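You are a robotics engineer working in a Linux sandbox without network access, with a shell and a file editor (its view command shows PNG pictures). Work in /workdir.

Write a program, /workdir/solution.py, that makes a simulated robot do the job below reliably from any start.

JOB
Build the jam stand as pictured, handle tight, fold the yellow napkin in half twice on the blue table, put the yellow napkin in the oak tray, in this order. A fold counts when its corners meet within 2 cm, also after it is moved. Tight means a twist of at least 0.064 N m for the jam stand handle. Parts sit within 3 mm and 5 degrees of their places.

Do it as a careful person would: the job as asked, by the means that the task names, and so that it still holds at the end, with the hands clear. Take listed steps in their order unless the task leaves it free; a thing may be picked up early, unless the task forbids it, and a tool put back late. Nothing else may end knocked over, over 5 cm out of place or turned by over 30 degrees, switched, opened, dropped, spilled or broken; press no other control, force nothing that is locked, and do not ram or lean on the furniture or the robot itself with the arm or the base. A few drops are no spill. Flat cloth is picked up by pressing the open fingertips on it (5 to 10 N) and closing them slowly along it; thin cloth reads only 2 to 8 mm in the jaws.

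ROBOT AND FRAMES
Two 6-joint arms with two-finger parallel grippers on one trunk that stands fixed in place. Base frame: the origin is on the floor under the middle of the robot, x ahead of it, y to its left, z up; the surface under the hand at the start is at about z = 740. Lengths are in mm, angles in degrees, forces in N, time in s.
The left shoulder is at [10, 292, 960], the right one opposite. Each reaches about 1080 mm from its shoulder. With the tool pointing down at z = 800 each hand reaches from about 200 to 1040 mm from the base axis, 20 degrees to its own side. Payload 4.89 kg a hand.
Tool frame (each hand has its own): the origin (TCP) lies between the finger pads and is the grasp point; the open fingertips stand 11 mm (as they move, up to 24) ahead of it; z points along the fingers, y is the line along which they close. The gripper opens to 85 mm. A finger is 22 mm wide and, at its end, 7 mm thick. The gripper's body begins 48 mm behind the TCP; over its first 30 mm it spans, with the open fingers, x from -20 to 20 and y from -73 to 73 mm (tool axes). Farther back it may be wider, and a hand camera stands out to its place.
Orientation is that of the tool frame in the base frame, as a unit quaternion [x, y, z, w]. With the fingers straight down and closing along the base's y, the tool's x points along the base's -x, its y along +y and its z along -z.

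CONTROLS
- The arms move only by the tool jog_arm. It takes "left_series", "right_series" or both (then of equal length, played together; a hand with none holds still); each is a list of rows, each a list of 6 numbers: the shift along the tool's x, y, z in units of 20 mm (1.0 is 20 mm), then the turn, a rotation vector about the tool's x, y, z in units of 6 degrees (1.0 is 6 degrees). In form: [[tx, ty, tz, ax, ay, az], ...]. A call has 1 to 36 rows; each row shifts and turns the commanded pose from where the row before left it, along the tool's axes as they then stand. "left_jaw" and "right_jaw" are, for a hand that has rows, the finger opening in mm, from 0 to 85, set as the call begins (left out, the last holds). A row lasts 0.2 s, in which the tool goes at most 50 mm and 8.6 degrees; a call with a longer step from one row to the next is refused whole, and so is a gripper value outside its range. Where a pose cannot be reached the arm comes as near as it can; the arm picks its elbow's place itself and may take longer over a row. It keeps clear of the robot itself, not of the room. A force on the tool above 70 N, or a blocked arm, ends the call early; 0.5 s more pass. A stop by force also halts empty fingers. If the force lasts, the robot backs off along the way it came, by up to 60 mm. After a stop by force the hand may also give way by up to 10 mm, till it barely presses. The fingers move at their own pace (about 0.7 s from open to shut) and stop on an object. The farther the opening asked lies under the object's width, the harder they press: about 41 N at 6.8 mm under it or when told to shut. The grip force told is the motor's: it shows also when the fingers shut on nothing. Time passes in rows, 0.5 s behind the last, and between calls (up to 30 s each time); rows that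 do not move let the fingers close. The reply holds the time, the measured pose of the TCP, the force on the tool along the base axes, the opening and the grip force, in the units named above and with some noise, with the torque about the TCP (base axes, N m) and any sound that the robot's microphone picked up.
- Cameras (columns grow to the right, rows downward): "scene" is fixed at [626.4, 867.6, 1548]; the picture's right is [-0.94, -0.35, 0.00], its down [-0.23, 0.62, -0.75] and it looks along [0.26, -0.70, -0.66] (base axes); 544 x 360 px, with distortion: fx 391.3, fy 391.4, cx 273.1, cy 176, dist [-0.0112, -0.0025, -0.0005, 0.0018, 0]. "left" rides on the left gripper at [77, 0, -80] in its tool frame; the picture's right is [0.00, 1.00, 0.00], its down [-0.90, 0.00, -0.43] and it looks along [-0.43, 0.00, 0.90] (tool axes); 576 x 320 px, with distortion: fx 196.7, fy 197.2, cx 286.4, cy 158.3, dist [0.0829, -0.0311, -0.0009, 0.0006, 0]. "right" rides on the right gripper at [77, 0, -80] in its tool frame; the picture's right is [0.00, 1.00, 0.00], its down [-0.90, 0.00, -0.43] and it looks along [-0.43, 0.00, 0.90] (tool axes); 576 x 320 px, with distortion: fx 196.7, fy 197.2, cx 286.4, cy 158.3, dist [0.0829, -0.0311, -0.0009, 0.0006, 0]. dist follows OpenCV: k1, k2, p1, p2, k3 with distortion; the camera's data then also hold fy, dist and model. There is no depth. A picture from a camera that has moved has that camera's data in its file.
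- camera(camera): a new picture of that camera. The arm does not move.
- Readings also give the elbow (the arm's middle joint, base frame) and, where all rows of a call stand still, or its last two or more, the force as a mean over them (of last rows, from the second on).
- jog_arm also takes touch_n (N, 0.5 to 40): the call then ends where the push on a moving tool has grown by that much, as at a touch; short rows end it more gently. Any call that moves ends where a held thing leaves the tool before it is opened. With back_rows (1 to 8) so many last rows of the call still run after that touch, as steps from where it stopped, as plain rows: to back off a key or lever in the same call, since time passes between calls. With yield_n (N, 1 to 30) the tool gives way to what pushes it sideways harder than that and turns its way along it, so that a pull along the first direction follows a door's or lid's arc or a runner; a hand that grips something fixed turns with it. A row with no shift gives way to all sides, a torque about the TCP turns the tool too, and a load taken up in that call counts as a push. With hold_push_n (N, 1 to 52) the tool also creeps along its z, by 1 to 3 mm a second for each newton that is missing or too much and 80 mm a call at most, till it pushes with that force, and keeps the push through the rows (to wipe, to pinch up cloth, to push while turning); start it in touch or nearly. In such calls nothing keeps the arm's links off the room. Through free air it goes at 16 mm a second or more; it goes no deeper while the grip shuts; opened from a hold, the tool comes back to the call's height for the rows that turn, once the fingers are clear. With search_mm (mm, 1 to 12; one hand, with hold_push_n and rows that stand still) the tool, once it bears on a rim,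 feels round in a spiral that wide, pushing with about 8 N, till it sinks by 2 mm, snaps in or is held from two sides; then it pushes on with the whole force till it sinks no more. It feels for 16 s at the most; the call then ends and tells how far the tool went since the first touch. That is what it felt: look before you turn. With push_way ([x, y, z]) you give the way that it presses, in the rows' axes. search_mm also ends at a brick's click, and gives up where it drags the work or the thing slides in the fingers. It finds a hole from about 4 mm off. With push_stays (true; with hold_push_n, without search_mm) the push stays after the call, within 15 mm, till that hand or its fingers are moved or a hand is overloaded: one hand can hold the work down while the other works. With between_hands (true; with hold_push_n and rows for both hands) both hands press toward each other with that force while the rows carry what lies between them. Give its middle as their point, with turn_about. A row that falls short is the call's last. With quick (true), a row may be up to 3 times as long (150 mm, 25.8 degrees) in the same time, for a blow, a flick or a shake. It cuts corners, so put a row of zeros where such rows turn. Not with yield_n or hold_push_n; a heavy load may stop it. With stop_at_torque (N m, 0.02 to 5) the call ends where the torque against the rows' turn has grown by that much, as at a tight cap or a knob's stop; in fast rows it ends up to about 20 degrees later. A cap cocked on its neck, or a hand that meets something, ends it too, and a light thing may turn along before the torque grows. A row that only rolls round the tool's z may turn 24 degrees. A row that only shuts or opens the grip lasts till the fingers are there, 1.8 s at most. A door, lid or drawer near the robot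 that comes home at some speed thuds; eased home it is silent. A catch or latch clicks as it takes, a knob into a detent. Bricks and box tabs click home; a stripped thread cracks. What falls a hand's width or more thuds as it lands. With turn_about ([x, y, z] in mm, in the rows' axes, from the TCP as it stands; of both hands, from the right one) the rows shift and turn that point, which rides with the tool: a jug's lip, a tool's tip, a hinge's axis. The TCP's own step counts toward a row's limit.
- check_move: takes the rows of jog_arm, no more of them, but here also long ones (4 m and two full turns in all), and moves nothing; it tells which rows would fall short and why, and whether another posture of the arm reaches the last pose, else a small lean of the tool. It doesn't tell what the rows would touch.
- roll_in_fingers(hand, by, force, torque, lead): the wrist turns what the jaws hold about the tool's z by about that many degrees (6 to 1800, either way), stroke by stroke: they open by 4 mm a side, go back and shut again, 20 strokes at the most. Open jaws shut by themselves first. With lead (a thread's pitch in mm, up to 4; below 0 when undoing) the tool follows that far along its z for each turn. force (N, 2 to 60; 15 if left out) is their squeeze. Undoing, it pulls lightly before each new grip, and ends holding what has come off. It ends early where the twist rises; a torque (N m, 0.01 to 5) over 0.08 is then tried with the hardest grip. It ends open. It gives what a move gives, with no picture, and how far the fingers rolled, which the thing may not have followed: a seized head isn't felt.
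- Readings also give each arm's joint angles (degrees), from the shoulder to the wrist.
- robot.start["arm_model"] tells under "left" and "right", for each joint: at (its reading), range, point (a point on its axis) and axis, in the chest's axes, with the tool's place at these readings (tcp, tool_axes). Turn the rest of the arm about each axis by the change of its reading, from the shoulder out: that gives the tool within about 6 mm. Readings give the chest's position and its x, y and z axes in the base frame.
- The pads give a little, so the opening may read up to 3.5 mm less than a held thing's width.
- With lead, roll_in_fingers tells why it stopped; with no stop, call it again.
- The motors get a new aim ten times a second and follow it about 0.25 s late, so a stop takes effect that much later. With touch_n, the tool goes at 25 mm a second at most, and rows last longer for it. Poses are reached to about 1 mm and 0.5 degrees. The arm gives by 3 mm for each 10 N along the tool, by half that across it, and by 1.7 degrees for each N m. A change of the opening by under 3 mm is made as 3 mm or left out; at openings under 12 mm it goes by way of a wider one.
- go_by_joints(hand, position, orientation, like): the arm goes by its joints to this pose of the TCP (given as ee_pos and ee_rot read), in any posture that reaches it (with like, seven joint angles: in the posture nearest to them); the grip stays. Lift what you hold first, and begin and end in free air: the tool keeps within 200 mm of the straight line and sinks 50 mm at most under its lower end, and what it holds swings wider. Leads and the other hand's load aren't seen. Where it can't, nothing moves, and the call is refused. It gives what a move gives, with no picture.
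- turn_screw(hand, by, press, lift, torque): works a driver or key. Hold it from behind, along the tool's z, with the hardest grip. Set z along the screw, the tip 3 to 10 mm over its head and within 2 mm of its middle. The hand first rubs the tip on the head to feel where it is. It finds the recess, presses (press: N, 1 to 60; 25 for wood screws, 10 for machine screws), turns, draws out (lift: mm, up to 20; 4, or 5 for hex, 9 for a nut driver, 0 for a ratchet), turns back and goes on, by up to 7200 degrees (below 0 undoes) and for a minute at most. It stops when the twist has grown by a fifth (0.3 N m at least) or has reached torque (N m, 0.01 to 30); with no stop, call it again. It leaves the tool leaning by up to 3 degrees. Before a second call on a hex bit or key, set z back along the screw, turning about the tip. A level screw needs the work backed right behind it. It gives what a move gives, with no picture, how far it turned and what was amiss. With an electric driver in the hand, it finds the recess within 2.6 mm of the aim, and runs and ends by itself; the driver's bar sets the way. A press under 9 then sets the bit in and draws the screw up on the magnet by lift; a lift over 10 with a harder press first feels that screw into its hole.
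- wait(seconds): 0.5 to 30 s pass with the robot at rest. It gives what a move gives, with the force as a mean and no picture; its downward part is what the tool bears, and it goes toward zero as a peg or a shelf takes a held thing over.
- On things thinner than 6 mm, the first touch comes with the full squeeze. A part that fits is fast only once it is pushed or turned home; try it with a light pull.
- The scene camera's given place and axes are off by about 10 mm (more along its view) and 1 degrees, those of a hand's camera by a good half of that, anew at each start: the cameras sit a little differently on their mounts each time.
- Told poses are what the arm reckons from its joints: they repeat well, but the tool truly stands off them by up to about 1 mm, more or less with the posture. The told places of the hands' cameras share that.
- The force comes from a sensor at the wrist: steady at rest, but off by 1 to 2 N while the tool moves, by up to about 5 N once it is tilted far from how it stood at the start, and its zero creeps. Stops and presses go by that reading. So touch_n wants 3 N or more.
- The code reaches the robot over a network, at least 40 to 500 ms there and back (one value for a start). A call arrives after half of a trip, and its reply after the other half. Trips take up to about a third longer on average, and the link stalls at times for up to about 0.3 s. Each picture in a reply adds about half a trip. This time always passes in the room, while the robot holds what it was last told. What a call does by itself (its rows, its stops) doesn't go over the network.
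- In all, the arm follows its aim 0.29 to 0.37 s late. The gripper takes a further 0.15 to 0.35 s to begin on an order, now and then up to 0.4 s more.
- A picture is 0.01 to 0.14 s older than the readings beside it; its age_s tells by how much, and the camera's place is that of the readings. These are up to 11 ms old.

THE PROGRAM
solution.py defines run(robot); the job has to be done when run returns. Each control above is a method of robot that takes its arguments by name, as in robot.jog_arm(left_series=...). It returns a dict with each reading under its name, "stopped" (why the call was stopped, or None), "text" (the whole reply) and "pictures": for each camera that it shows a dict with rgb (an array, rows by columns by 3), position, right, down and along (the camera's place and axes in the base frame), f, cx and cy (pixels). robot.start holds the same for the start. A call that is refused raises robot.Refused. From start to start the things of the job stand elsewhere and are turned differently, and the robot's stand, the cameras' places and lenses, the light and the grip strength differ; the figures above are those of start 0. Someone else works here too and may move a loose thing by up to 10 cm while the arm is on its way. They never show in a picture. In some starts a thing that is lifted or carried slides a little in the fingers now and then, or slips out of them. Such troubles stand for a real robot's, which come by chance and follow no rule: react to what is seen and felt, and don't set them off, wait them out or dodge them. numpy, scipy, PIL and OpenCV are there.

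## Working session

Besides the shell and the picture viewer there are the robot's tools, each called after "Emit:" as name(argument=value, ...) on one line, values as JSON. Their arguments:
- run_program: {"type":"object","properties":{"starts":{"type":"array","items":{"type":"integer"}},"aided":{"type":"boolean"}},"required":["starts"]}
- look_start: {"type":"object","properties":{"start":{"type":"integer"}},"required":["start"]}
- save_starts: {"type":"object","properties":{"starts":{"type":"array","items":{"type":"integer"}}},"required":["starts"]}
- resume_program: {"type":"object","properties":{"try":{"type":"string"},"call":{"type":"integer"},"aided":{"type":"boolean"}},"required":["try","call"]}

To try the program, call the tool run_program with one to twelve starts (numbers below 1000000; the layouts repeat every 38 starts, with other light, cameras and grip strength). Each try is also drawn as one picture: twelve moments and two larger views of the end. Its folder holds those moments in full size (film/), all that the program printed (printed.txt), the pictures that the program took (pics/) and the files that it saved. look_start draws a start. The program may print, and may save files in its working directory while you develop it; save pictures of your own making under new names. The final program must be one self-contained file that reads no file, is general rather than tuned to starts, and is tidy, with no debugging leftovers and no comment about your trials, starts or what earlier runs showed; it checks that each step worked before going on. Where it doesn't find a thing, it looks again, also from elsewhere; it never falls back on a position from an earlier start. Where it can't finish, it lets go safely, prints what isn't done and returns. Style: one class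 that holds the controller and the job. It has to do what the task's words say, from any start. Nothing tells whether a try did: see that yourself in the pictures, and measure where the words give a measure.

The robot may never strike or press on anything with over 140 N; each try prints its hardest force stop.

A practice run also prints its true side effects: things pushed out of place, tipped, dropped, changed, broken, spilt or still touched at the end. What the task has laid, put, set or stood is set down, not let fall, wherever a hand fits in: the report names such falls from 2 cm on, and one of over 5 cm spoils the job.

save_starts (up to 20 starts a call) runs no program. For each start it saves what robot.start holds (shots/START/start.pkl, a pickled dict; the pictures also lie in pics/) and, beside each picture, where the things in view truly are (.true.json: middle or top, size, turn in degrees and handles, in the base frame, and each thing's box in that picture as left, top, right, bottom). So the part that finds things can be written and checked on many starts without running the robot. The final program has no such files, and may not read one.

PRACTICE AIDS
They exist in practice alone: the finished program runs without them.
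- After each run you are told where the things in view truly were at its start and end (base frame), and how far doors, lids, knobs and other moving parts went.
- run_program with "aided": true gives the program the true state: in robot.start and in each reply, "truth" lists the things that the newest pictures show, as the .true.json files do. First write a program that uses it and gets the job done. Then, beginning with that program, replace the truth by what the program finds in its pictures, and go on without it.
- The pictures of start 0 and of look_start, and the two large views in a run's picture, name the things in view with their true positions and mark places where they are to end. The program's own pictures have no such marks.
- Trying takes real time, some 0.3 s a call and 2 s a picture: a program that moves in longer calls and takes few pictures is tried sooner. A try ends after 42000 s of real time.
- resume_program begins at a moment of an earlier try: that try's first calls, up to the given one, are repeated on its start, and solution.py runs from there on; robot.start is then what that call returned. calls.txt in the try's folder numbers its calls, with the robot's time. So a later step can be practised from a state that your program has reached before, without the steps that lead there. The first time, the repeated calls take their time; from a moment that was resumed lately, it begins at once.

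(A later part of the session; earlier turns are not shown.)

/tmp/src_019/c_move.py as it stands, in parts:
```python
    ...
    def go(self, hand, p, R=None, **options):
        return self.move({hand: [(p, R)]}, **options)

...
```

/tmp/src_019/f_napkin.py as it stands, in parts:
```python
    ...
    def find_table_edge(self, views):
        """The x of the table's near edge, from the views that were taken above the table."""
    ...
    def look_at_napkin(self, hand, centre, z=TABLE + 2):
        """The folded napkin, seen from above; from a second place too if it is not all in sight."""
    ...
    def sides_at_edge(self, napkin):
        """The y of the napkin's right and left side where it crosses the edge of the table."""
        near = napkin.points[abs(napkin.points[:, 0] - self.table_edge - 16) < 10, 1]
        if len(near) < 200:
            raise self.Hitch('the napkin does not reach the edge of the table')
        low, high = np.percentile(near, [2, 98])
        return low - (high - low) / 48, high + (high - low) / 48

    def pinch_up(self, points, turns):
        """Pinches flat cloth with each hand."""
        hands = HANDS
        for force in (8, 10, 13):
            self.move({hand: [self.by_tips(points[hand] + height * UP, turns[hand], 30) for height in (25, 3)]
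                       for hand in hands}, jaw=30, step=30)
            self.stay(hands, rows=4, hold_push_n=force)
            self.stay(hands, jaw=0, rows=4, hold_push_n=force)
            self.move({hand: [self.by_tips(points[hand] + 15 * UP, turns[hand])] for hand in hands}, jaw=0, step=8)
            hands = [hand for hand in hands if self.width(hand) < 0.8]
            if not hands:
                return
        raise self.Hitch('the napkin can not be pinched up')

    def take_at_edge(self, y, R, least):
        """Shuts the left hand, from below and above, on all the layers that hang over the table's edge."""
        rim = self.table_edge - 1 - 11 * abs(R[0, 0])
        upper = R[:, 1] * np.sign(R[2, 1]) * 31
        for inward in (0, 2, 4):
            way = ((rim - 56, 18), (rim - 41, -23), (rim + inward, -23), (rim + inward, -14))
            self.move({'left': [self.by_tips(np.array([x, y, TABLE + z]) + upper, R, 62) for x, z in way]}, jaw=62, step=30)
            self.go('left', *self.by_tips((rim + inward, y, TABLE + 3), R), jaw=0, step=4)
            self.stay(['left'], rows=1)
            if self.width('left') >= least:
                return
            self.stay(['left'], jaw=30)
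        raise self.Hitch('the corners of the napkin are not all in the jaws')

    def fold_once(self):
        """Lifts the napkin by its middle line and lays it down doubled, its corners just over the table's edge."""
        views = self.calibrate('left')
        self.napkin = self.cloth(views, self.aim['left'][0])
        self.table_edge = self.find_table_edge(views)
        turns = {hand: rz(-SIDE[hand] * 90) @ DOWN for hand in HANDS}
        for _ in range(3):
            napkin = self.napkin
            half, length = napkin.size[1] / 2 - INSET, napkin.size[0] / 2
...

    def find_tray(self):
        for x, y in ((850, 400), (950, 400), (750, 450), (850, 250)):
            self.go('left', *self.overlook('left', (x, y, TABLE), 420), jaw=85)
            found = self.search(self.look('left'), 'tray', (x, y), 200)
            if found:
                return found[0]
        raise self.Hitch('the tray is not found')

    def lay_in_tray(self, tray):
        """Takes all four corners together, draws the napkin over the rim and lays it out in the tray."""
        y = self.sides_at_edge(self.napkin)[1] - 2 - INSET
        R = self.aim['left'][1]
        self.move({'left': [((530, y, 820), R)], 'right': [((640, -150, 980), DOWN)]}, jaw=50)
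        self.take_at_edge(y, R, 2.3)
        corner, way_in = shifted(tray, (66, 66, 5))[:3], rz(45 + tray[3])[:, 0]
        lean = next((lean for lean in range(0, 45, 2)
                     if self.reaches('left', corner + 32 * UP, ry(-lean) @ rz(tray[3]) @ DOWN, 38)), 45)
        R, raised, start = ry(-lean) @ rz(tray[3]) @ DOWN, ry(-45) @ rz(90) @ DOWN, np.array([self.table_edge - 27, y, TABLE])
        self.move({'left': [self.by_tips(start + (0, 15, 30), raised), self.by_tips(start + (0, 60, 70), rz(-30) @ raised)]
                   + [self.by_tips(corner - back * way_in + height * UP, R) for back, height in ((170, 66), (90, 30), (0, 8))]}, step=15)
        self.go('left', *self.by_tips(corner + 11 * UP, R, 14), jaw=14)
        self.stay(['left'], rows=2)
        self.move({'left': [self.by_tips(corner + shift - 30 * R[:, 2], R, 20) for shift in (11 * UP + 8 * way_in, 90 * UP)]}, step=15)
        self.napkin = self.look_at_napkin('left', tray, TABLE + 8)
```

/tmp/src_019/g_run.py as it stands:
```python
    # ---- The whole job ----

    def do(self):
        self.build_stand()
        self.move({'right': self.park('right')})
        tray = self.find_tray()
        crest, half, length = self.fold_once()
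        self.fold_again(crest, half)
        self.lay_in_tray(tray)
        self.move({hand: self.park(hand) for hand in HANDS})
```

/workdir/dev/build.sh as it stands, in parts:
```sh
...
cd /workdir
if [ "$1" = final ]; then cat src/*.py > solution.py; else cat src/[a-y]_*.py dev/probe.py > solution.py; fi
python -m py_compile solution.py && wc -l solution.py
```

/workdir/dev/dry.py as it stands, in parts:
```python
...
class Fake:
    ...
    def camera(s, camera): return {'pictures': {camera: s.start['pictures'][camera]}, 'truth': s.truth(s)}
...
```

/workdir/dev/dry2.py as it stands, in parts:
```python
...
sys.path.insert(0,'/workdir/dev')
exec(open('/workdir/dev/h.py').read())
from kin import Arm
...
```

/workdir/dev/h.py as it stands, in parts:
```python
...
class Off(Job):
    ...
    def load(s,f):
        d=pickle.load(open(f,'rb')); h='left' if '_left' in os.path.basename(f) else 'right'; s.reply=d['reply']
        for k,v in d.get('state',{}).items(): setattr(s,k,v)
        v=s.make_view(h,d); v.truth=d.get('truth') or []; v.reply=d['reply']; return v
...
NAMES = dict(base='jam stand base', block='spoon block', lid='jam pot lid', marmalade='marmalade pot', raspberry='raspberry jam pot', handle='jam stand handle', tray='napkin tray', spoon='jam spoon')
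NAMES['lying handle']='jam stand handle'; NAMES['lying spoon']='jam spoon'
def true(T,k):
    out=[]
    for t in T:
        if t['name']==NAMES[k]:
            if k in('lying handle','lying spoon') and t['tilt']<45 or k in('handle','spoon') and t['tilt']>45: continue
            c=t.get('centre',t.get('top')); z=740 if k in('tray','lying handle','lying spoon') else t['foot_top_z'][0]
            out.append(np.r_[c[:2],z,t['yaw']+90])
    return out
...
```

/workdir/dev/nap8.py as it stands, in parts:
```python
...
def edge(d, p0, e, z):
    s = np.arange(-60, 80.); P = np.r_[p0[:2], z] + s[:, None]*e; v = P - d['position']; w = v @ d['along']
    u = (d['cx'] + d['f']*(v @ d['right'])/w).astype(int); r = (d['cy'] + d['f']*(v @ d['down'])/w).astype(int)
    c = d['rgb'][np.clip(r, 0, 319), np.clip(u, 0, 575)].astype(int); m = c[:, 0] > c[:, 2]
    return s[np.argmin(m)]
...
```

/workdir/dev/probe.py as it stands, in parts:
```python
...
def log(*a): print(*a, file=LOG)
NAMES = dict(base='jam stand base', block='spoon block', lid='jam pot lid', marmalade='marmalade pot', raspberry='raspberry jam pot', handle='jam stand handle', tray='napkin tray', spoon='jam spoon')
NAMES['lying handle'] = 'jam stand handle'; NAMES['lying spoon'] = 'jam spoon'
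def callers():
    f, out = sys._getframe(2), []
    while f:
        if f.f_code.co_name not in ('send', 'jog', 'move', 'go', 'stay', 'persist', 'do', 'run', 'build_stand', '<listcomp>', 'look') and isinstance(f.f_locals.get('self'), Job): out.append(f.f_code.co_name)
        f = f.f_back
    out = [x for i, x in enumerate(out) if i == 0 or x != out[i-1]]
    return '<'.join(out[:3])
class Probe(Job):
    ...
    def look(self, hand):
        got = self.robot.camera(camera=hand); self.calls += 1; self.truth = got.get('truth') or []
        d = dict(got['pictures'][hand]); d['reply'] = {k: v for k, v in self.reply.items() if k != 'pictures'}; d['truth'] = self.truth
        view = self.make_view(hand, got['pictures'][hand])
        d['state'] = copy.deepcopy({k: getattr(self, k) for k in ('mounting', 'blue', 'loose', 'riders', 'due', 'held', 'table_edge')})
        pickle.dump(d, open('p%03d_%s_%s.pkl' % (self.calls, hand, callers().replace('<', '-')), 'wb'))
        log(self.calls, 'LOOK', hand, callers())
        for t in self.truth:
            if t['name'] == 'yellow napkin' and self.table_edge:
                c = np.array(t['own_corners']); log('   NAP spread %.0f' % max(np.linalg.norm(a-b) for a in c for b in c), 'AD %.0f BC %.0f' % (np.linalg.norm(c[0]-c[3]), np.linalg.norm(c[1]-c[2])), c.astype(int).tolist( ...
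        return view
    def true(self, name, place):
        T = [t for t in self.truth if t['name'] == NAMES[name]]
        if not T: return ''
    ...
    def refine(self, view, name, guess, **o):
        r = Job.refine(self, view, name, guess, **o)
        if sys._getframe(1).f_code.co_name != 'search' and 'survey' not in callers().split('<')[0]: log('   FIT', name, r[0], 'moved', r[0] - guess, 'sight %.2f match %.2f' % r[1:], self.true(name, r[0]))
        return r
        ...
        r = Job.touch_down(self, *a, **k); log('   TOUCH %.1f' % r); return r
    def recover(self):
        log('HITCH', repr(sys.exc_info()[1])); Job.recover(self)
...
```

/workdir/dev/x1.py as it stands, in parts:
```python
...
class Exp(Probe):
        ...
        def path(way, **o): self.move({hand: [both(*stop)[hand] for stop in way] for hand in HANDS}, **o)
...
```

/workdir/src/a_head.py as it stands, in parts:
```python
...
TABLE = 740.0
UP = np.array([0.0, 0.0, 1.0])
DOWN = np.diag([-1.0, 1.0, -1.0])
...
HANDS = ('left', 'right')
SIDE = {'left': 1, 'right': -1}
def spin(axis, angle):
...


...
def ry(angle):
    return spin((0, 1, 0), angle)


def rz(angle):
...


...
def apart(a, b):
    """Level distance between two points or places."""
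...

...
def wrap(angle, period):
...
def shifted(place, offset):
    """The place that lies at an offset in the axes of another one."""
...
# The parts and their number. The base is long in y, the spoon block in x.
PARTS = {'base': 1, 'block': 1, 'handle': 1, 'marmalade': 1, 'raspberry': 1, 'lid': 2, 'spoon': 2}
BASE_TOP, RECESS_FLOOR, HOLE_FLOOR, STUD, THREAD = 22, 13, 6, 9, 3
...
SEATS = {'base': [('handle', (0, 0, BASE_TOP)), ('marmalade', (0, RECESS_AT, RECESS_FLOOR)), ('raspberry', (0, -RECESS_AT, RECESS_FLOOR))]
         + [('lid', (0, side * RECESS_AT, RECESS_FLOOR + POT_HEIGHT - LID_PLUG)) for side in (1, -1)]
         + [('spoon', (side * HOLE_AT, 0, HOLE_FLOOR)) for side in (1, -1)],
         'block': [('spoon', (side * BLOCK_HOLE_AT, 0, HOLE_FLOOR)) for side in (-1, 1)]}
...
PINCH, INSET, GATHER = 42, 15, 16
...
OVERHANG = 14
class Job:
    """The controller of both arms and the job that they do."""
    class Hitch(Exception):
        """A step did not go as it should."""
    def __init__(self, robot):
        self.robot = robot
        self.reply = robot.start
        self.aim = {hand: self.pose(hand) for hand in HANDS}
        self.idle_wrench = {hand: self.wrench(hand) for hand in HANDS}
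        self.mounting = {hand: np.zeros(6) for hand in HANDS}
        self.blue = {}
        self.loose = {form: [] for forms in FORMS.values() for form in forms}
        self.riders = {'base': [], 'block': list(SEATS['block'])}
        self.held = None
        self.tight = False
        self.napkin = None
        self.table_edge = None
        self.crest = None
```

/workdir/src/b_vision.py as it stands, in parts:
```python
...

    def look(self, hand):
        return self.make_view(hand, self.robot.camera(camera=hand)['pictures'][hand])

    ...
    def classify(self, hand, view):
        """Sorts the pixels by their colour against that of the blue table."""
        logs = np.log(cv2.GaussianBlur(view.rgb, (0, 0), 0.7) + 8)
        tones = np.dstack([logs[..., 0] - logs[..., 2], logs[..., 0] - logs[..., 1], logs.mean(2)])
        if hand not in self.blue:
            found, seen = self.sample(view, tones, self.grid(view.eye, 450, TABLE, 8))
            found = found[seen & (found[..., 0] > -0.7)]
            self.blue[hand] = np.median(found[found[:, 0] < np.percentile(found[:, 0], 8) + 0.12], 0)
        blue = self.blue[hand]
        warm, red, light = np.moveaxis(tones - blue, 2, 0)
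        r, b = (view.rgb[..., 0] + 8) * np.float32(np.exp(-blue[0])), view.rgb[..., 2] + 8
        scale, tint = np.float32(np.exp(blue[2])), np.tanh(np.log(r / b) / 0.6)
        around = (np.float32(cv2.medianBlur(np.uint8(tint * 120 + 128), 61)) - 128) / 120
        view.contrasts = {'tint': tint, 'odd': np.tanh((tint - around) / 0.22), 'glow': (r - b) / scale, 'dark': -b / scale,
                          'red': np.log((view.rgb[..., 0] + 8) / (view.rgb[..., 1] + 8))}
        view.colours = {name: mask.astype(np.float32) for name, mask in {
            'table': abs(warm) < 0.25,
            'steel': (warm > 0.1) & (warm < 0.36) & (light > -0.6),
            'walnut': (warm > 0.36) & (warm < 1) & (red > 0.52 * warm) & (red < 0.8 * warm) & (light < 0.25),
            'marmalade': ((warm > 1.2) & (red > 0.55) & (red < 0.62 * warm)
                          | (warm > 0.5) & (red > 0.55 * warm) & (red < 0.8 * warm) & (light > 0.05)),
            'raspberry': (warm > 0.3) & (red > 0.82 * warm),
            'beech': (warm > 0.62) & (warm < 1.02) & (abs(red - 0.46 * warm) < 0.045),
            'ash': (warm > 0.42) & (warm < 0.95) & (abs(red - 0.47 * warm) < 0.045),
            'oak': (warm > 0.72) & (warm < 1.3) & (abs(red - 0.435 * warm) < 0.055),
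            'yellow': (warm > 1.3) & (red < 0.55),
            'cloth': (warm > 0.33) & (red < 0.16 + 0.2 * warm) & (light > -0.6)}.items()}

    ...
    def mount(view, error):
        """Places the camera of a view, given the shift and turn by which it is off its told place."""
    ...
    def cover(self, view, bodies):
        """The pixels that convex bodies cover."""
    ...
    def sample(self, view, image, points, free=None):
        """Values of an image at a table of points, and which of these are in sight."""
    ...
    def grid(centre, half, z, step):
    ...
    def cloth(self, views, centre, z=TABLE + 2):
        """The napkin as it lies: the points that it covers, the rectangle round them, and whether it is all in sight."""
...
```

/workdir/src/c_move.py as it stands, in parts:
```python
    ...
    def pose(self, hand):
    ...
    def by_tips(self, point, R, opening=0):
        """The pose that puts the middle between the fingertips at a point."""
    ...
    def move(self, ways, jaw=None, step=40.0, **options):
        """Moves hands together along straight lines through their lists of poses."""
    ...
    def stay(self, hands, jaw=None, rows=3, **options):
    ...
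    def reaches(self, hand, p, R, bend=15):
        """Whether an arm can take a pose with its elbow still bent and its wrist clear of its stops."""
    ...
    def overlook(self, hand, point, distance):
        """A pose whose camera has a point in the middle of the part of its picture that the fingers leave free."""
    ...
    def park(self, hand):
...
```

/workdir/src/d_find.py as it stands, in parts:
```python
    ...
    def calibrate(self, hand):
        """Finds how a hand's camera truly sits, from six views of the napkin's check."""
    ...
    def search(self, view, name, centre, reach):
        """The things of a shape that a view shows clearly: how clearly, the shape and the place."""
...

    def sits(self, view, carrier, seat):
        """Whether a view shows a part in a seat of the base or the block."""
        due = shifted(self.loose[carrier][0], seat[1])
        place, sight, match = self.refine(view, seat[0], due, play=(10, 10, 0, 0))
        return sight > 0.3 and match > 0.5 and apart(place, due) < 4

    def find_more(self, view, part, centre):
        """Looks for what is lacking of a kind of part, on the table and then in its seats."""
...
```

```bash
cd /workdir; python - <<'E'
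def sub(f,a,b):
    s=open(f).read(); assert s.count(a)==1,(f,a,s.count(a)); open(f,'w').write(s.replace(a,b))
f='src/b_vision.py'
s=open(f).read()
i=s.index('    def look('); k=s.index('        blue = self.blue[hand]\n')
s=s[:i]+'''    def look(self, camera):
        return self.make_view(camera, self.robot.camera(camera=camera)['pictures'][camera])

    def make_view(self, camera, picture):
        """A picture with its camera, the pixels not hidden by the fingers and its colour classes."""
        view = SimpleNamespace(
            rgb=picture['rgb'].astype(np.float32), lens=picture['dist'],
            focal=np.array([picture['f'], picture['fy']]), centre=np.array([picture['cx'], picture['cy']]),
            told=(np.array(picture['position']), np.array([picture[k] for k in ('right', 'down', 'along')]).T))
        self.mount(view, self.mounting.get(camera, np.zeros(6)))
        view.free = ~self.cover(view, self.fingers(camera) if camera in HANDS else [])
        self.classify(camera, view)
        return view

    def fingers(self, hand):
        """Convex bodies round the fingers of a hand as they now stand."""
        p, R = self.pose(hand)
        half, tip = self.width(hand) / 2, self.tip(self.width(hand))
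        links = ([(14, half - 3, tip + 4), (14, half + 12, tip + 4), (16, half - 4, tip - 45), (16, half + 22, tip - 45)],
                 [(18, half - 4, tip - 38), (18, half + 26, tip - 30), (22, 0, -52), (22, half + 42, -42)])
        return [p + np.array([(e * x, s * y, z) for x, y, z in link for e in (1, -1)]) @ R.T for link in links for s in (1, -1)]

    def classify(self, camera, view):
        """Sorts the pixels by their colour against that of the blue table."""
        logs = np.log(cv2.GaussianBlur(view.rgb, (0, 0), 0.7) + 8)
        tones = np.dstack([logs[..., 0] - logs[..., 2], logs[..., 0] - logs[..., 1], logs.mean(2)])
        if camera not in self.blue:
            centre = view.eye if camera in HANDS else (1000, 150)
            found, seen = self.sample(view, tones, self.grid(centre, 450, TABLE, 8))
            found = found[seen & (found[..., 0] > -0.7)]
            self.blue[camera] = np.median(found[found[:, 0] < np.percentile(found[:, 0], 8) + 0.12], 0)
'''+s[k:].replace('self.blue[hand]','self.blue[camera]')
open(f,'w').write(s)
sub('src/a_head.py',"self.mounting = {hand: np.zeros(6) for hand in HANDS}","self.mounting = {}")
sub('src/a_head.py',"        self.crest = None\n","        self.crest = None\n        self.tray = None\n        self.tray_from_afar = None\n")

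f='src/f_napkin.py'
s=open(f).read()
i=s.index('    def pinch_up('); k=s.index('    def take_at_edge(')
s=s[:i]+'''    def pinch_up(self, points, turns):
        """Pinches flat cloth with each hand: gathers it while pressing on it, then shuts on it firmly."""
        hands = HANDS
        for force in (8, 10, 10):
            self.move({hand: [self.by_tips(points[hand] + height * UP, turns[hand], PINCH) for height in (70, 4)]
                       for hand in hands}, jaw=PINCH, step=30)
            self.stay(hands, rows=4, hold_push_n=force)
            self.stay(hands, jaw=7, rows=4, hold_push_n=force)
            self.stay(hands, jaw=0, rows=2)
            self.move({hand: [self.by_tips(points[hand] + 16 * UP, turns[hand])] for hand in hands}, step=8)
            hands = [hand for hand in hands if self.width(hand) < 0.8]
            if not hands:
                return
        raise self.Hitch('the napkin can not be pinched up')

'''+s[k:]
i=s.index('    def fold_once(')
s=s[:i]+'''    def find_tray(self):
        """Finds the tray with the left camera, and notes how the fixed camera sees it there."""
        afar = self.search(self.look('scene'), 'tray', (850, 400), 250)
        for x, y in ((850, 400), (950, 400), (750, 450), (850, 250)):
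            self.go('left', *self.overlook('left', (x, y, TABLE), 420), jaw=85)
            found = self.search(self.look('left'), 'tray', (x, y), 200)
            if found:
                self.tray = found[0][2]
                if afar and apart(afar[0][2], self.tray) < 60:
                    self.tray_from_afar = afar[0][2]
                return
        raise self.Hitch('the tray is not found')

    def follow_tray(self):
        """Finds out with the fixed camera whether the tray has been moved since it was found."""
        found = self.search(self.look('scene'), 'tray', self.tray, 160)
        if found and self.tray_from_afar is not None:
            change = found[0][2] - self.tray_from_afar
            self.tray = self.tray + np.r_[change[:3], wrap(change[3], 90)]

    def fold_once(self):
        """Lifts the napkin by its middle line and lays it down doubled, its corners just over the table's edge."""
        views = self.calibrate('left')
        self.napkin = self.cloth(views, self.aim['left'][0])
        self.table_edge = self.find_table_edge(views)
        self.find_tray()
        turns = {hand: rz(-SIDE[hand] * 90) @ DOWN for hand in HANDS}

        def both(x, y, z, yaw=0, tilt=0):
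            return {hand: self.by_tips((x, y, TABLE + z) + SIDE[hand] * half * rz(yaw)[:, 1], rz(yaw) @ ry(tilt) @ turns[hand])
                    for hand in HANDS}

        for _ in range(3):
            napkin = self.napkin
            half, hang = napkin.size[1] / 2 - INSET, napkin.size[0] / 2 - GATHER
            over = both(*napkin.centre[:2], 190, napkin.yaw)
            self.move({hand: [over[hand]] for hand in HANDS}, jaw=85)
            self.napkin = self.cloth([self.look(hand) for hand in HANDS], napkin.centre)
            if self.napkin is None:
                raise self.Hitch('the napkin is not found')
            if apart(self.napkin.centre, napkin.centre) < 8:
                break
        (x, y, _), yaw, edge = napkin.centre, napkin.yaw, self.table_edge
        self.pinch_up({hand: np.array([x, y, TABLE]) + SIDE[hand] * half * rz(yaw)[:, 1] for hand in HANDS},
                      {hand: rz(yaw) @ turns[hand] for hand in HANDS})
        crest = edge - OVERHANG + hang
        for way, step in (([(x, y, hang + 25, yaw), (edge - 27, y, hang + 25)], 25),
                          ([(edge - 27, y, hang - 66), (edge + 23, y, hang - 81, 0, 7), (crest - 76, y, 44, 0, 20),
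                            (crest, y, 9, 0, 25)], 15)):
            self.move({hand: [both(*stop)[hand] for stop in way] for hand in HANDS}, step=step)
            if min(map(self.width, HANDS)) < 0.8:
                raise self.Hitch('the napkin has slipped out')
        self.crest = np.array([[crest, y - half], [crest, y + half]])
        self.stay(['left'], jaw=25)
        p, R = self.aim['left']
        self.move({'left': [(p - 25 * R[:, 2] + 10 * UP, R), (p + 90 * UP, R)]}, step=30)
        self.napkin = self.look_at_napkin('left', (edge + 80, y + 60))
        if self.napkin.size.min() > 0.62 * napkin.size[0]:
            raise self.Hitch('the napkin does not lie doubled')

    def fold_again(self):
        """Turns the right half over onto the left: the left hand leads its corners, the right hand its crease."""
        right, left = self.sides_at_edge(self.napkin)
        start, span, width = right + INSET, left - right - 2 * INSET - 2, self.crest[1, 1] - self.crest[0, 1] - 2
        level, upright = ry(-70) @ rz(-90) @ DOWN, rz(90) @ DOWN
        self.move({'left': [((640, right + 280, 880), ry(-30) @ rz(-60) @ DOWN),
                            ((560, right + 210, 830), ry(-60) @ rz(-90) @ DOWN)]}, jaw=62)
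        self.take_at_edge(start, level, 0.8)
        ways = {hand: [] for hand in HANDS}
        for k in range(1, 17):
            angle = 180 * k / 16
            done = k / 32 + (1 - np.cos(np.radians(angle))) / 4
            z = TABLE + min(200 * np.sqrt(done * (1 - done)) if done < 0.5 else 100, 0.6 * (1 - done) * span)
            ways['left'].append(self.by_tips((self.table_edge - 1, start + span * done, z + 3 + 11 * done), level @ rz(-angle)))
            ways['right'].append(self.by_tips(np.r_[self.crest[0] + (-10 * min(1, k / 3), width * done), z + 9],
                                              spin((1, -1, 0), 12 * done) @ ry(25 * max(0, 1 - k / 5)) @ rz(-angle) @ upright))
        self.move(ways, step=20)
        for hand, opening, way in (('left', 14, ((-35, 0, 0), (-50, 0, 60))), ('right', 22, ((0, 0, 30), (-40, -60, 100)))):
            self.stay([hand], jaw=opening)
            self.move({hand: [(self.aim[hand][0] + shift, None) for shift in way]}, step=15)
        self.napkin = self.look_at_napkin('right', (self.table_edge + 80, left - 110))
        if self.napkin.size.max() > 0.65 * (left - right):
            raise self.Hitch('the napkin does not lie in quarters')

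    def lay_in_tray(self):
        """Takes all four corners together, draws the napkin over the rim and lays it out in the tray."""
        y = self.sides_at_edge(self.napkin)[1] - 2 - INSET
        R = self.aim['left'][1]
        self.move({'left': [((530, y, 820), R)], 'right': [((640, -150, 980), DOWN)]}, jaw=50)
        self.take_at_edge(y, R, 2.3)
        raised, start = ry(-45) @ rz(90) @ DOWN, np.array([self.table_edge - 27, y, TABLE])
        self.move({'left': [self.by_tips(start + (0, 15, 30), raised), self.by_tips(start + (0, 60, 70), rz(-30) @ raised)]}, step=15)
        self.follow_tray()
        corner, way_in, yaw = shifted(self.tray, (66, 66, 5))[:3], rz(45 + self.tray[3])[:, 0], self.tray[3]
        lean = next((lean for lean in range(0, 45, 2) if self.reaches('left', corner + 32 * UP, ry(-lean) @ rz(yaw) @ DOWN, 38)), 45)
        R = ry(-lean) @ rz(yaw) @ DOWN
        self.move({'left': [self.by_tips(corner - back * way_in + height * UP, R)
                            for back, height in ((170, 66), (90, 30), (0, 8))]}, step=15)
        self.go('left', *self.by_tips(corner + 11 * UP, R, 14), jaw=14)
        self.stay(['left'], rows=2)
        self.move({'left': [self.by_tips(corner + shift - 30 * R[:, 2], R, 20) for shift in (11 * UP + 8 * way_in, 90 * UP)]}, step=15)
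        self.napkin = self.look_at_napkin('left', self.tray, TABLE + 8)
        if apart(self.napkin.centre, self.tray) > 50 or self.napkin.size.max() > 240:
            raise self.Hitch('the napkin does not lie folded inside the tray')
        self.move({hand: self.park(hand) for hand in HANDS})

'''
open(f,'w').write(s)
open('src/g_run.py','w').write('''    # ---- The whole job ----

    def do(self):
        steps = {'building the jam stand': self.build_stand, 'the first fold': self.fold_once,
                 'the second fold': self.fold_again, 'laying the napkin in the tray': self.lay_in_tray}
        for done, step in enumerate(steps.values()):
            try:
                step()
            except self.Hitch as hitch:
                self.recover()
                print(f'Not done: {", ".join(list(steps)[done:])} ({hitch}).')
                return
        print('The jam stand is built, and the napkin lies folded in the tray.')
''')
f='dev/probe.py'
s=open(f).read()
s=s.replace("'held', 'table_edge')","'held', 'table_edge', 'tray')").replace("'riders', 'due',","'riders',")
s=s.replace("NAMES['lying handle'] = 'jam stand handle'; NAMES['lying spoon'] = 'jam spoon'","NAMES.update({'lying ' + k: v for k, v in NAMES.items()})")
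s=s.replace("""    def recover(self):""","""    def sits(self, view, carrier, seat):
        r = Job.sits(self, view, carrier, seat); log('   SITS', carrier, seat, r); return r
    def follow_tray(self):
        old = self.tray; Job.follow_tray(self); log('   TRAY', old, self.tray, self.tray_from_afar, self.true('tray', self.tray))
    def lying_grip(self, name, place):
        r = Job.lying_grip(self, name, place); log('   PLAN', name, place, r.direct, r.roll, round(r.cost)); return r
    def recover(self):""")
s=s.replace("if sys._getframe(1).f_code.co_name != 'search' and 'survey' not in callers().split('<')[0]:","if sys._getframe(1).f_code.co_name != 'search' and 'survey' not in callers().split('<')[0]:")
open(f,'w').write(s)
f='dev/h.py'
s=open(f).read()
s=s.replace("h='left' if '_left' in os.path.basename(f) else 'right'","h=os.path.basename(f).split('_')[1]")
s=s.replace("for k,v in d.get('state',{}).items(): setattr(s,k,v)","for k,v in d.get('state',{}).items(): s.loose.update(v) if k=='loose' else setattr(s,k,v)")
s=s.replace("NAMES['lying handle']='jam stand handle'; NAMES['lying spoon']='jam spoon'","NAMES.update({'lying ' + k: v for k, v in NAMES.items()})")
s=s.replace("if k in('lying handle','lying spoon') and t['tilt']<45 or k in('handle','spoon') and t['tilt']>45: continue","if k.startswith('lying')!=(t.get('tilt',0)>45): continue")
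s=s.replace("z=740 if k in('tray','lying handle','lying spoon') else","z=740 if k=='tray' or k.startswith('lying') else")
open(f,'w').write(s)
E
bash dev/build.sh
cat > dev/v11.py <<'E'
# seats: filled vs empty, survey views and close views; tray in the scene camera
from h import *
import collections
res=collections.defaultdict(list)
for f in sorted(glob.glob('/workdir/runs/019_*/p*_right_survey*')+glob.glob('/workdir/runs/019_*/p*inspect*')):
    j=Off(); v=j.load(f); B=true(v.truth,'base')
    if not B or not j.loose['base']: continue
    b=B[0]; b[2]=740; b[3]=wrap(b[3],180); j.loose['base']=[b]
    K=true(v.truth,'block')
    if K: K[0][2]=740; K[0][3]=wrap(K[0][3],180); j.loose['block']=K
    for c in SEATS:
      if not j.loose[c]: continue
      for seat in SEATS[c]:
        due=shifted(j.loose[c][0],seat[1]); T=[t for t in true(v.truth,seat[0]) if apart(t,due)<4 and abs(t[2]-due[2])<5]
        p,s,m=j.refine(v,seat[0],due,play=(10,10,0,0))
        res[seat[0].replace('marmalade','pot').replace('raspberry','pot'),c,'close' if 'inspect' in f else 'far',bool(T)].append((s,m,apart(p,due),s>.3 and m>.5 and apart(p,due)<4))
        if 'inspect' in f and T and not res[seat[0].replace('marmalade','pot').replace('raspberry','pot'),c,'close',True][-1][3] and s>.3: print(f[-50:],seat,round(s,2),round(m,2),p-due)
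for k in sorted(res):
    r=np.array(res[k]); g=r[r[:,0]>.3]
    print(k,len(r),'insight',len(g),'yes',int(r[:,3].sum()),'match',np.percentile(g[:,1],[0,10,50,90,100]) if len(g) else '', 'off',np.percentile(g[:,2],[10,50,100]) if len(g) else '')
E
cd dev; python v11.py
```

```text
1257 solution.py
/runs/019_start40/p096_right_inspect-fit_round.pkl ('handle', (0, 0, 22)) 0.73 0.55 [-1.26  4.16 -0.   -0.  ]
/runs/019_start40/p192_right_inspect-fit_round.pkl ('handle', (0, 0, 22)) 0.75 0.2 [-3.02  2.16 -0.    0.  ]
/runs/019_start40/p223_right_inspect-fit_round.pkl ('handle', (0, 0, 22)) 0.83 0.34 [-2.63 -2.61  0.   -0.  ]
/runs/019_start40/p264_right_inspect-fit_round.pkl ('handle', (0, 0, 22)) 0.79 0.32 [-4.91 -1.53 -0.   -0.  ]
/runs/019_start40/p277_right_inspect-fit_spoon.pkl ('handle', (0, 0, 22)) 1.0 0.22 [-4.69  1.99  0.   -0.  ]
/runs/019_start40/p277_right_inspect-fit_spoon.pkl ('spoon', (26, 0, 6)) 0.74 0.45 [-5.26  3.94 -0.   -0.  ]
/runs/019_start40/p298_right_inspect-fit_spoon.pkl ('handle', (0, 0, 22)) 0.87 0.35 [-0.56  0.73 -0.   -0.  ]
/runs/019_start41/p060_right_inspect-fit_round.pkl ('handle', (0, 0, 22)) 0.69 0.43 [-2.01  1.41 -0.   -0.  ]
/runs/019_start41/p226_right_inspect-fit_round.pkl ('handle', (0, 0, 22)) 0.66 0.35 [-4.43  2.77  0.   -0.  ]
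/runs/019_start41/p226_right_inspect-fit_round.pkl ('spoon', (-26, 0, 6)) 0.46 0.38 [-0.21 -1.83 -0.    0.  ]
/runs/019_start41/p226_right_inspect-fit_round.pkl ('spoon', (26, 0, 6)) 0.56 0.4 [-3.89  1.3  -0.    0.  ]
/runs/019_start41/p239_right_inspect-fit_round.pkl ('handle', (0, 0, 22)) 0.71 0.24 [-1.69 -2.47 -0.    0.  ]
/runs/019_start41/p252_right_inspect-fit_round.pkl ('handle', (0, 0, 22)) 0.76 0.27 [-0.41 10.93 -0.    0.  ]
/runs/019_start41/p252_right_inspect-fit_round.pkl ('spoon', (-26, 0, 6)) 0.75 0.39 [-0.84 -1.52 -0.    0.  ]
/runs/019_start41/p252_right_inspect-fit_round.pkl ('spoon', (26, 0, 6)) 0.77 0.43 [-2.99 -0.26  0.    0.  ]
/runs/019_start41/p265_right_inspect-fit_spoon.pkl ('handle', (0, 0, 22)) 1.0 0.44 [-4.56 -0.09  0.    0.  ]
/runs/019_start41/p284_right_inspect-fit_spoon.pkl ('handle', (0, 0, 22)) 0.84 0.31 [-0.14 -0.21  0.   -0.  ]
/runs/019_start44/p131_right_inspect-fit_round.pkl ('handle', (0, 0, 22)) 0.88 0.5 [ 0.12  2.47 -0.    0.  ]
/runs/019_start44/p227_right_inspect-fit_round.pkl ('handle', (0, 0, 22)) 0.94 0.38 [-2.13  0.48 -0.    0.  ]
/runs/019_start44/p227_right_inspect-fit_round.pkl ('spoon', (-26, 0, 6)) 0.68 0.28 [-6.13  0.75 -0.    0.  ]
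/runs/019_start44/p240_right_inspect-fit_round.pkl ('handle', (0, 0, 22)) 0.87 0.38 [-1.21 -2.58 -0.    0.  ]
/runs/019_start44/p283_right_inspect-fit_round.pkl ('handle', (0, 0, 22)) 0.85 0.28 [-3.92 -1.42 -0.    0.  ]
/runs/019_start44/p283_right_inspect-fit_round.pkl ('spoon', (-26, 0, 6)) 0.9 0.37 [-2.89  0.78 -0.    0.  ]
/runs/019_start44/p283_right_inspect-fit_round.pkl ('spoon', (26, 0, 6)) 0.36 0.59 [-7.38  0.65 -0.   -0.  ]
/runs/019_start44/p296_right_inspect-fit_spoon.pkl ('handle', (0, 0, 22)) 1.0 0.47 [-2.7   0.09 -0.   -0.  ]
/runs/019_start44/p311_right_inspect-fit_spoon.pkl ('handle', (0, 0, 22)) 0.91 0.43 [-0.16  0.25 -0.    0.  ]
/runs/019_start45/p136_right_inspect-fit_round.pkl ('handle', (0, 0, 22)) 0.9 0.55 [-2.93  3.49 -0.   -0.  ]
/runs/019_start45/p234_right_inspect-fit_round.pkl ('handle', (0, 0, 22)) 0.86 0.24 [ 1.18 -3.19 -0.    0.  ]
/runs/019_start45/p234_right_inspect-fit_round.pkl ('spoon', (-26, 0, 6)) 0.83 0.4 [-2.7   2.25 -0.    0.  ]
/runs/019_start45/p234_right_inspect-fit_round.pkl ('spoon', (26, 0, 6)) 0.53 0.7 [-4.77  1.75  0.    0.  ]
/runs/019_start45/p265_right_inspect-fit_round.pkl ('handle', (0, 0, 22)) 0.85 0.34 [-3.58 -0.71 -0.   -0.  ]
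/runs/019_start45/p308_right_inspect-fit_round.pkl ('handle', (0, 0, 22)) 0.81 0.37 [-3.15 10.84  0.    0.  ]
/runs/019_start45/p308_right_inspect-fit_round.pkl ('lid', (0, -53, 67)) 0.85 0.91 [-1.43  4.02  0.   -0.  ]
/runs/019_start45/p308_right_inspect-fit_round.pkl ('spoon', (-26, 0, 6)) 0.93 0.46 [-2.91  0.56 -0.    0.  ]
/runs/019_start45/p308_right_inspect-fit_round.pkl ('spoon', (26, 0, 6)) 0.81 0.51 [-4.22  2.05  0.   -0.  ]
/runs/019_start45/p321_right_inspect-fit_spoon.pkl ('handle', (0, 0, 22)) 1.0 0.43 [-3.87  2.01  0.    0.  ]
/runs/019_start45/p321_right_inspect-fit_spoon.pkl ('spoon', (26, 0, 6)) 0.91 0.53 [-4.1  2.8 -0.  -0. ]
/runs/019_start45/p334_right_inspect-fit_spoon.pkl ('handle', (0, 0, 22)) 0.9 0.39 [-0.5   1.87 -0.   -0.  ]
/runs/019_start47/p072_right_inspect-fit_round.pkl ('handle', (0, 0, 22)) 0.86 0.39 [ 0.23  3.82 -0.    0.  ]
/runs/019_start47/p125_right_inspect-fit_round.pkl ('handle', (0, 0, 22)) 0.79 0.21 [-3.33  2.62 -0.    0.  ]
/runs/019_start47/p138_right_inspect-fit_round.pkl ('handle', (0, 0, 22)) 0.85 0.39 [-1.12 -2.46 -0.    0.  ]
/runs/019_start47/p161_right_inspect-fit_round.pkl ('handle', (0, 0, 22)) 0.84 0.3 [-2.74  9.06  0.    0.  ]
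/runs/019_start47/p161_right_inspect-fit_round.pkl ('spoon', (-26, 0, 6)) 0.86 0.6 [-4.96 -0.22  0.   -0.  ]
/runs/019_start47/p174_right_inspect-fit_spoon.pkl ('handle', (0, 0, 22)) 1.0 0.44 [-2.32  0.75  0.    0.  ]
/runs/019_start47/p207_right_inspect-fit_spoon.pkl ('handle', (0, 0, 22)) 0.89 0.32 [1.36 0.89 0.   0.  ]
/runs/019_start48/p233_right_inspect-fit_round.pkl ('handle', (0, 0, 22)) 0.64 0.26 [-4.1   7.43  0.    0.  ]
/runs/019_start48/p246_right_inspect-fit_round.pkl ('handle', (0, 0, 22)) 0.81 0.37 [-1.27 -1.87 -0.    0.  ]
/runs/019_start48/p289_right_inspect-fit_round.pkl ('handle', (0, 0, 22)) 0.71 0.4 [-3.82  5.72  0.   -0.  ]
/runs/019_start48/p302_right_inspect-fit_spoon.pkl ('handle', (0, 0, 22)) 1.0 0.33 [-3.94  0.91  0.    0.  ]
/runs/019_start48/p302_right_inspect-fit_spoon.pkl ('spoon', (26, 0, 6)) 0.89 0.5 [-3.55  2.55 -0.   -0.  ]
/runs/019_start48/p315_right_inspect-fit_spoon.pkl ('handle', (0, 0, 22)) 0.83 0.36 [1.54 2.56 0.   0.  ]
('handle', 'base', 'close', True) 36 insight 36 yes 1 match [0.2  0.24 0.37 0.49 0.55] off [ 1.78  3.67 11.29]
('handle', 'base', 'far', False) 11 insight 4 yes 0 match [0.24 0.25 0.25 0.33 0.36] off [ 4.98  6.36 10.15]
('handle', 'base', 'far', True) 51 insight 27 yes 19 match [0.33 0.43 0.55 0.74 0.89] off [0.79 1.52 4.02]
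('lid', 'base', 'close', False) 30 insight 18 yes 2 match [0.   0.   0.27 0.55 0.66] off [0.   3.27 4.73]
('lid', 'base', 'close', True) 42 insight 36 yes 35 match [0.67 0.82 1.   1.   1.  ] off [0.34 1.18 4.27]
('lid', 'base', 'far', False) 82 insight 55 yes 5 match [0.   0.   0.24 0.54 0.63] off [ 1.61  3.98 11.32]
('lid', 'base', 'far', True) 42 insight 30 yes 30 match [0.79 0.82 1.   1.   1.  ] off [0.61 1.43 3.75]
('pot', 'base', 'close', False) 6 insight 6 yes 0 match [0. 0. 0. 0. 0.] off [0. 0. 0.]
('pot', 'base', 'close', True) 66 insight 18 yes 18 match [0.51 0.83 0.93 1.   1.  ] off [0.32 1.19 2.49]
('pot', 'base', 'far', False) 58 insight 40 yes 1 match [0.   0.   0.29 0.42 0.58] off [ 0.49  6.12 11.04]
('pot', 'base', 'far', True) 66 insight 24 yes 21 match [0.64 0.76 0.99 1.   1.  ] off [0.69 2.16 5.58]
('spoon', 'base', 'close', False) 54 insight 34 yes 0 match [0.   0.   0.05 0.14 0.17] off [0.   2.37 8.24]
('spoon', 'base', 'close', True) 18 insight 8 yes 8 match [0.56 0.57 0.63 0.97 1.  ] off [2.36 2.89 3.75]
('spoon', 'base', 'far', False) 106 insight 46 yes 0 match [0.   0.   0.   0.14 0.36] off [0.   0.   8.97]
('spoon', 'base', 'far', True) 18 insight 12 yes 12 match [0.55 0.57 0.75 0.86 0.95] off [1.1  2.76 3.75]
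('spoon', 'block', 'close', False) 18 insight 8 yes 0 match [0. 0. 0. 0. 0.] off [0. 0. 0.]
('spoon', 'block', 'close', True) 54 insight 18 yes 3 match [0.28 0.37 0.48 0.71 0.73] off [1.81 3.91 7.4 ]
('spoon', 'block', 'far', False) 18 insight 18 yes 0 match [0. 0. 0. 0. 0.] off [0.   0.   6.93]
('spoon', 'block', 'far', True) 106 insight 100 yes 55 match [0.   0.43 0.52 0.63 0.74] off [0.94 1.88 7.28]
```

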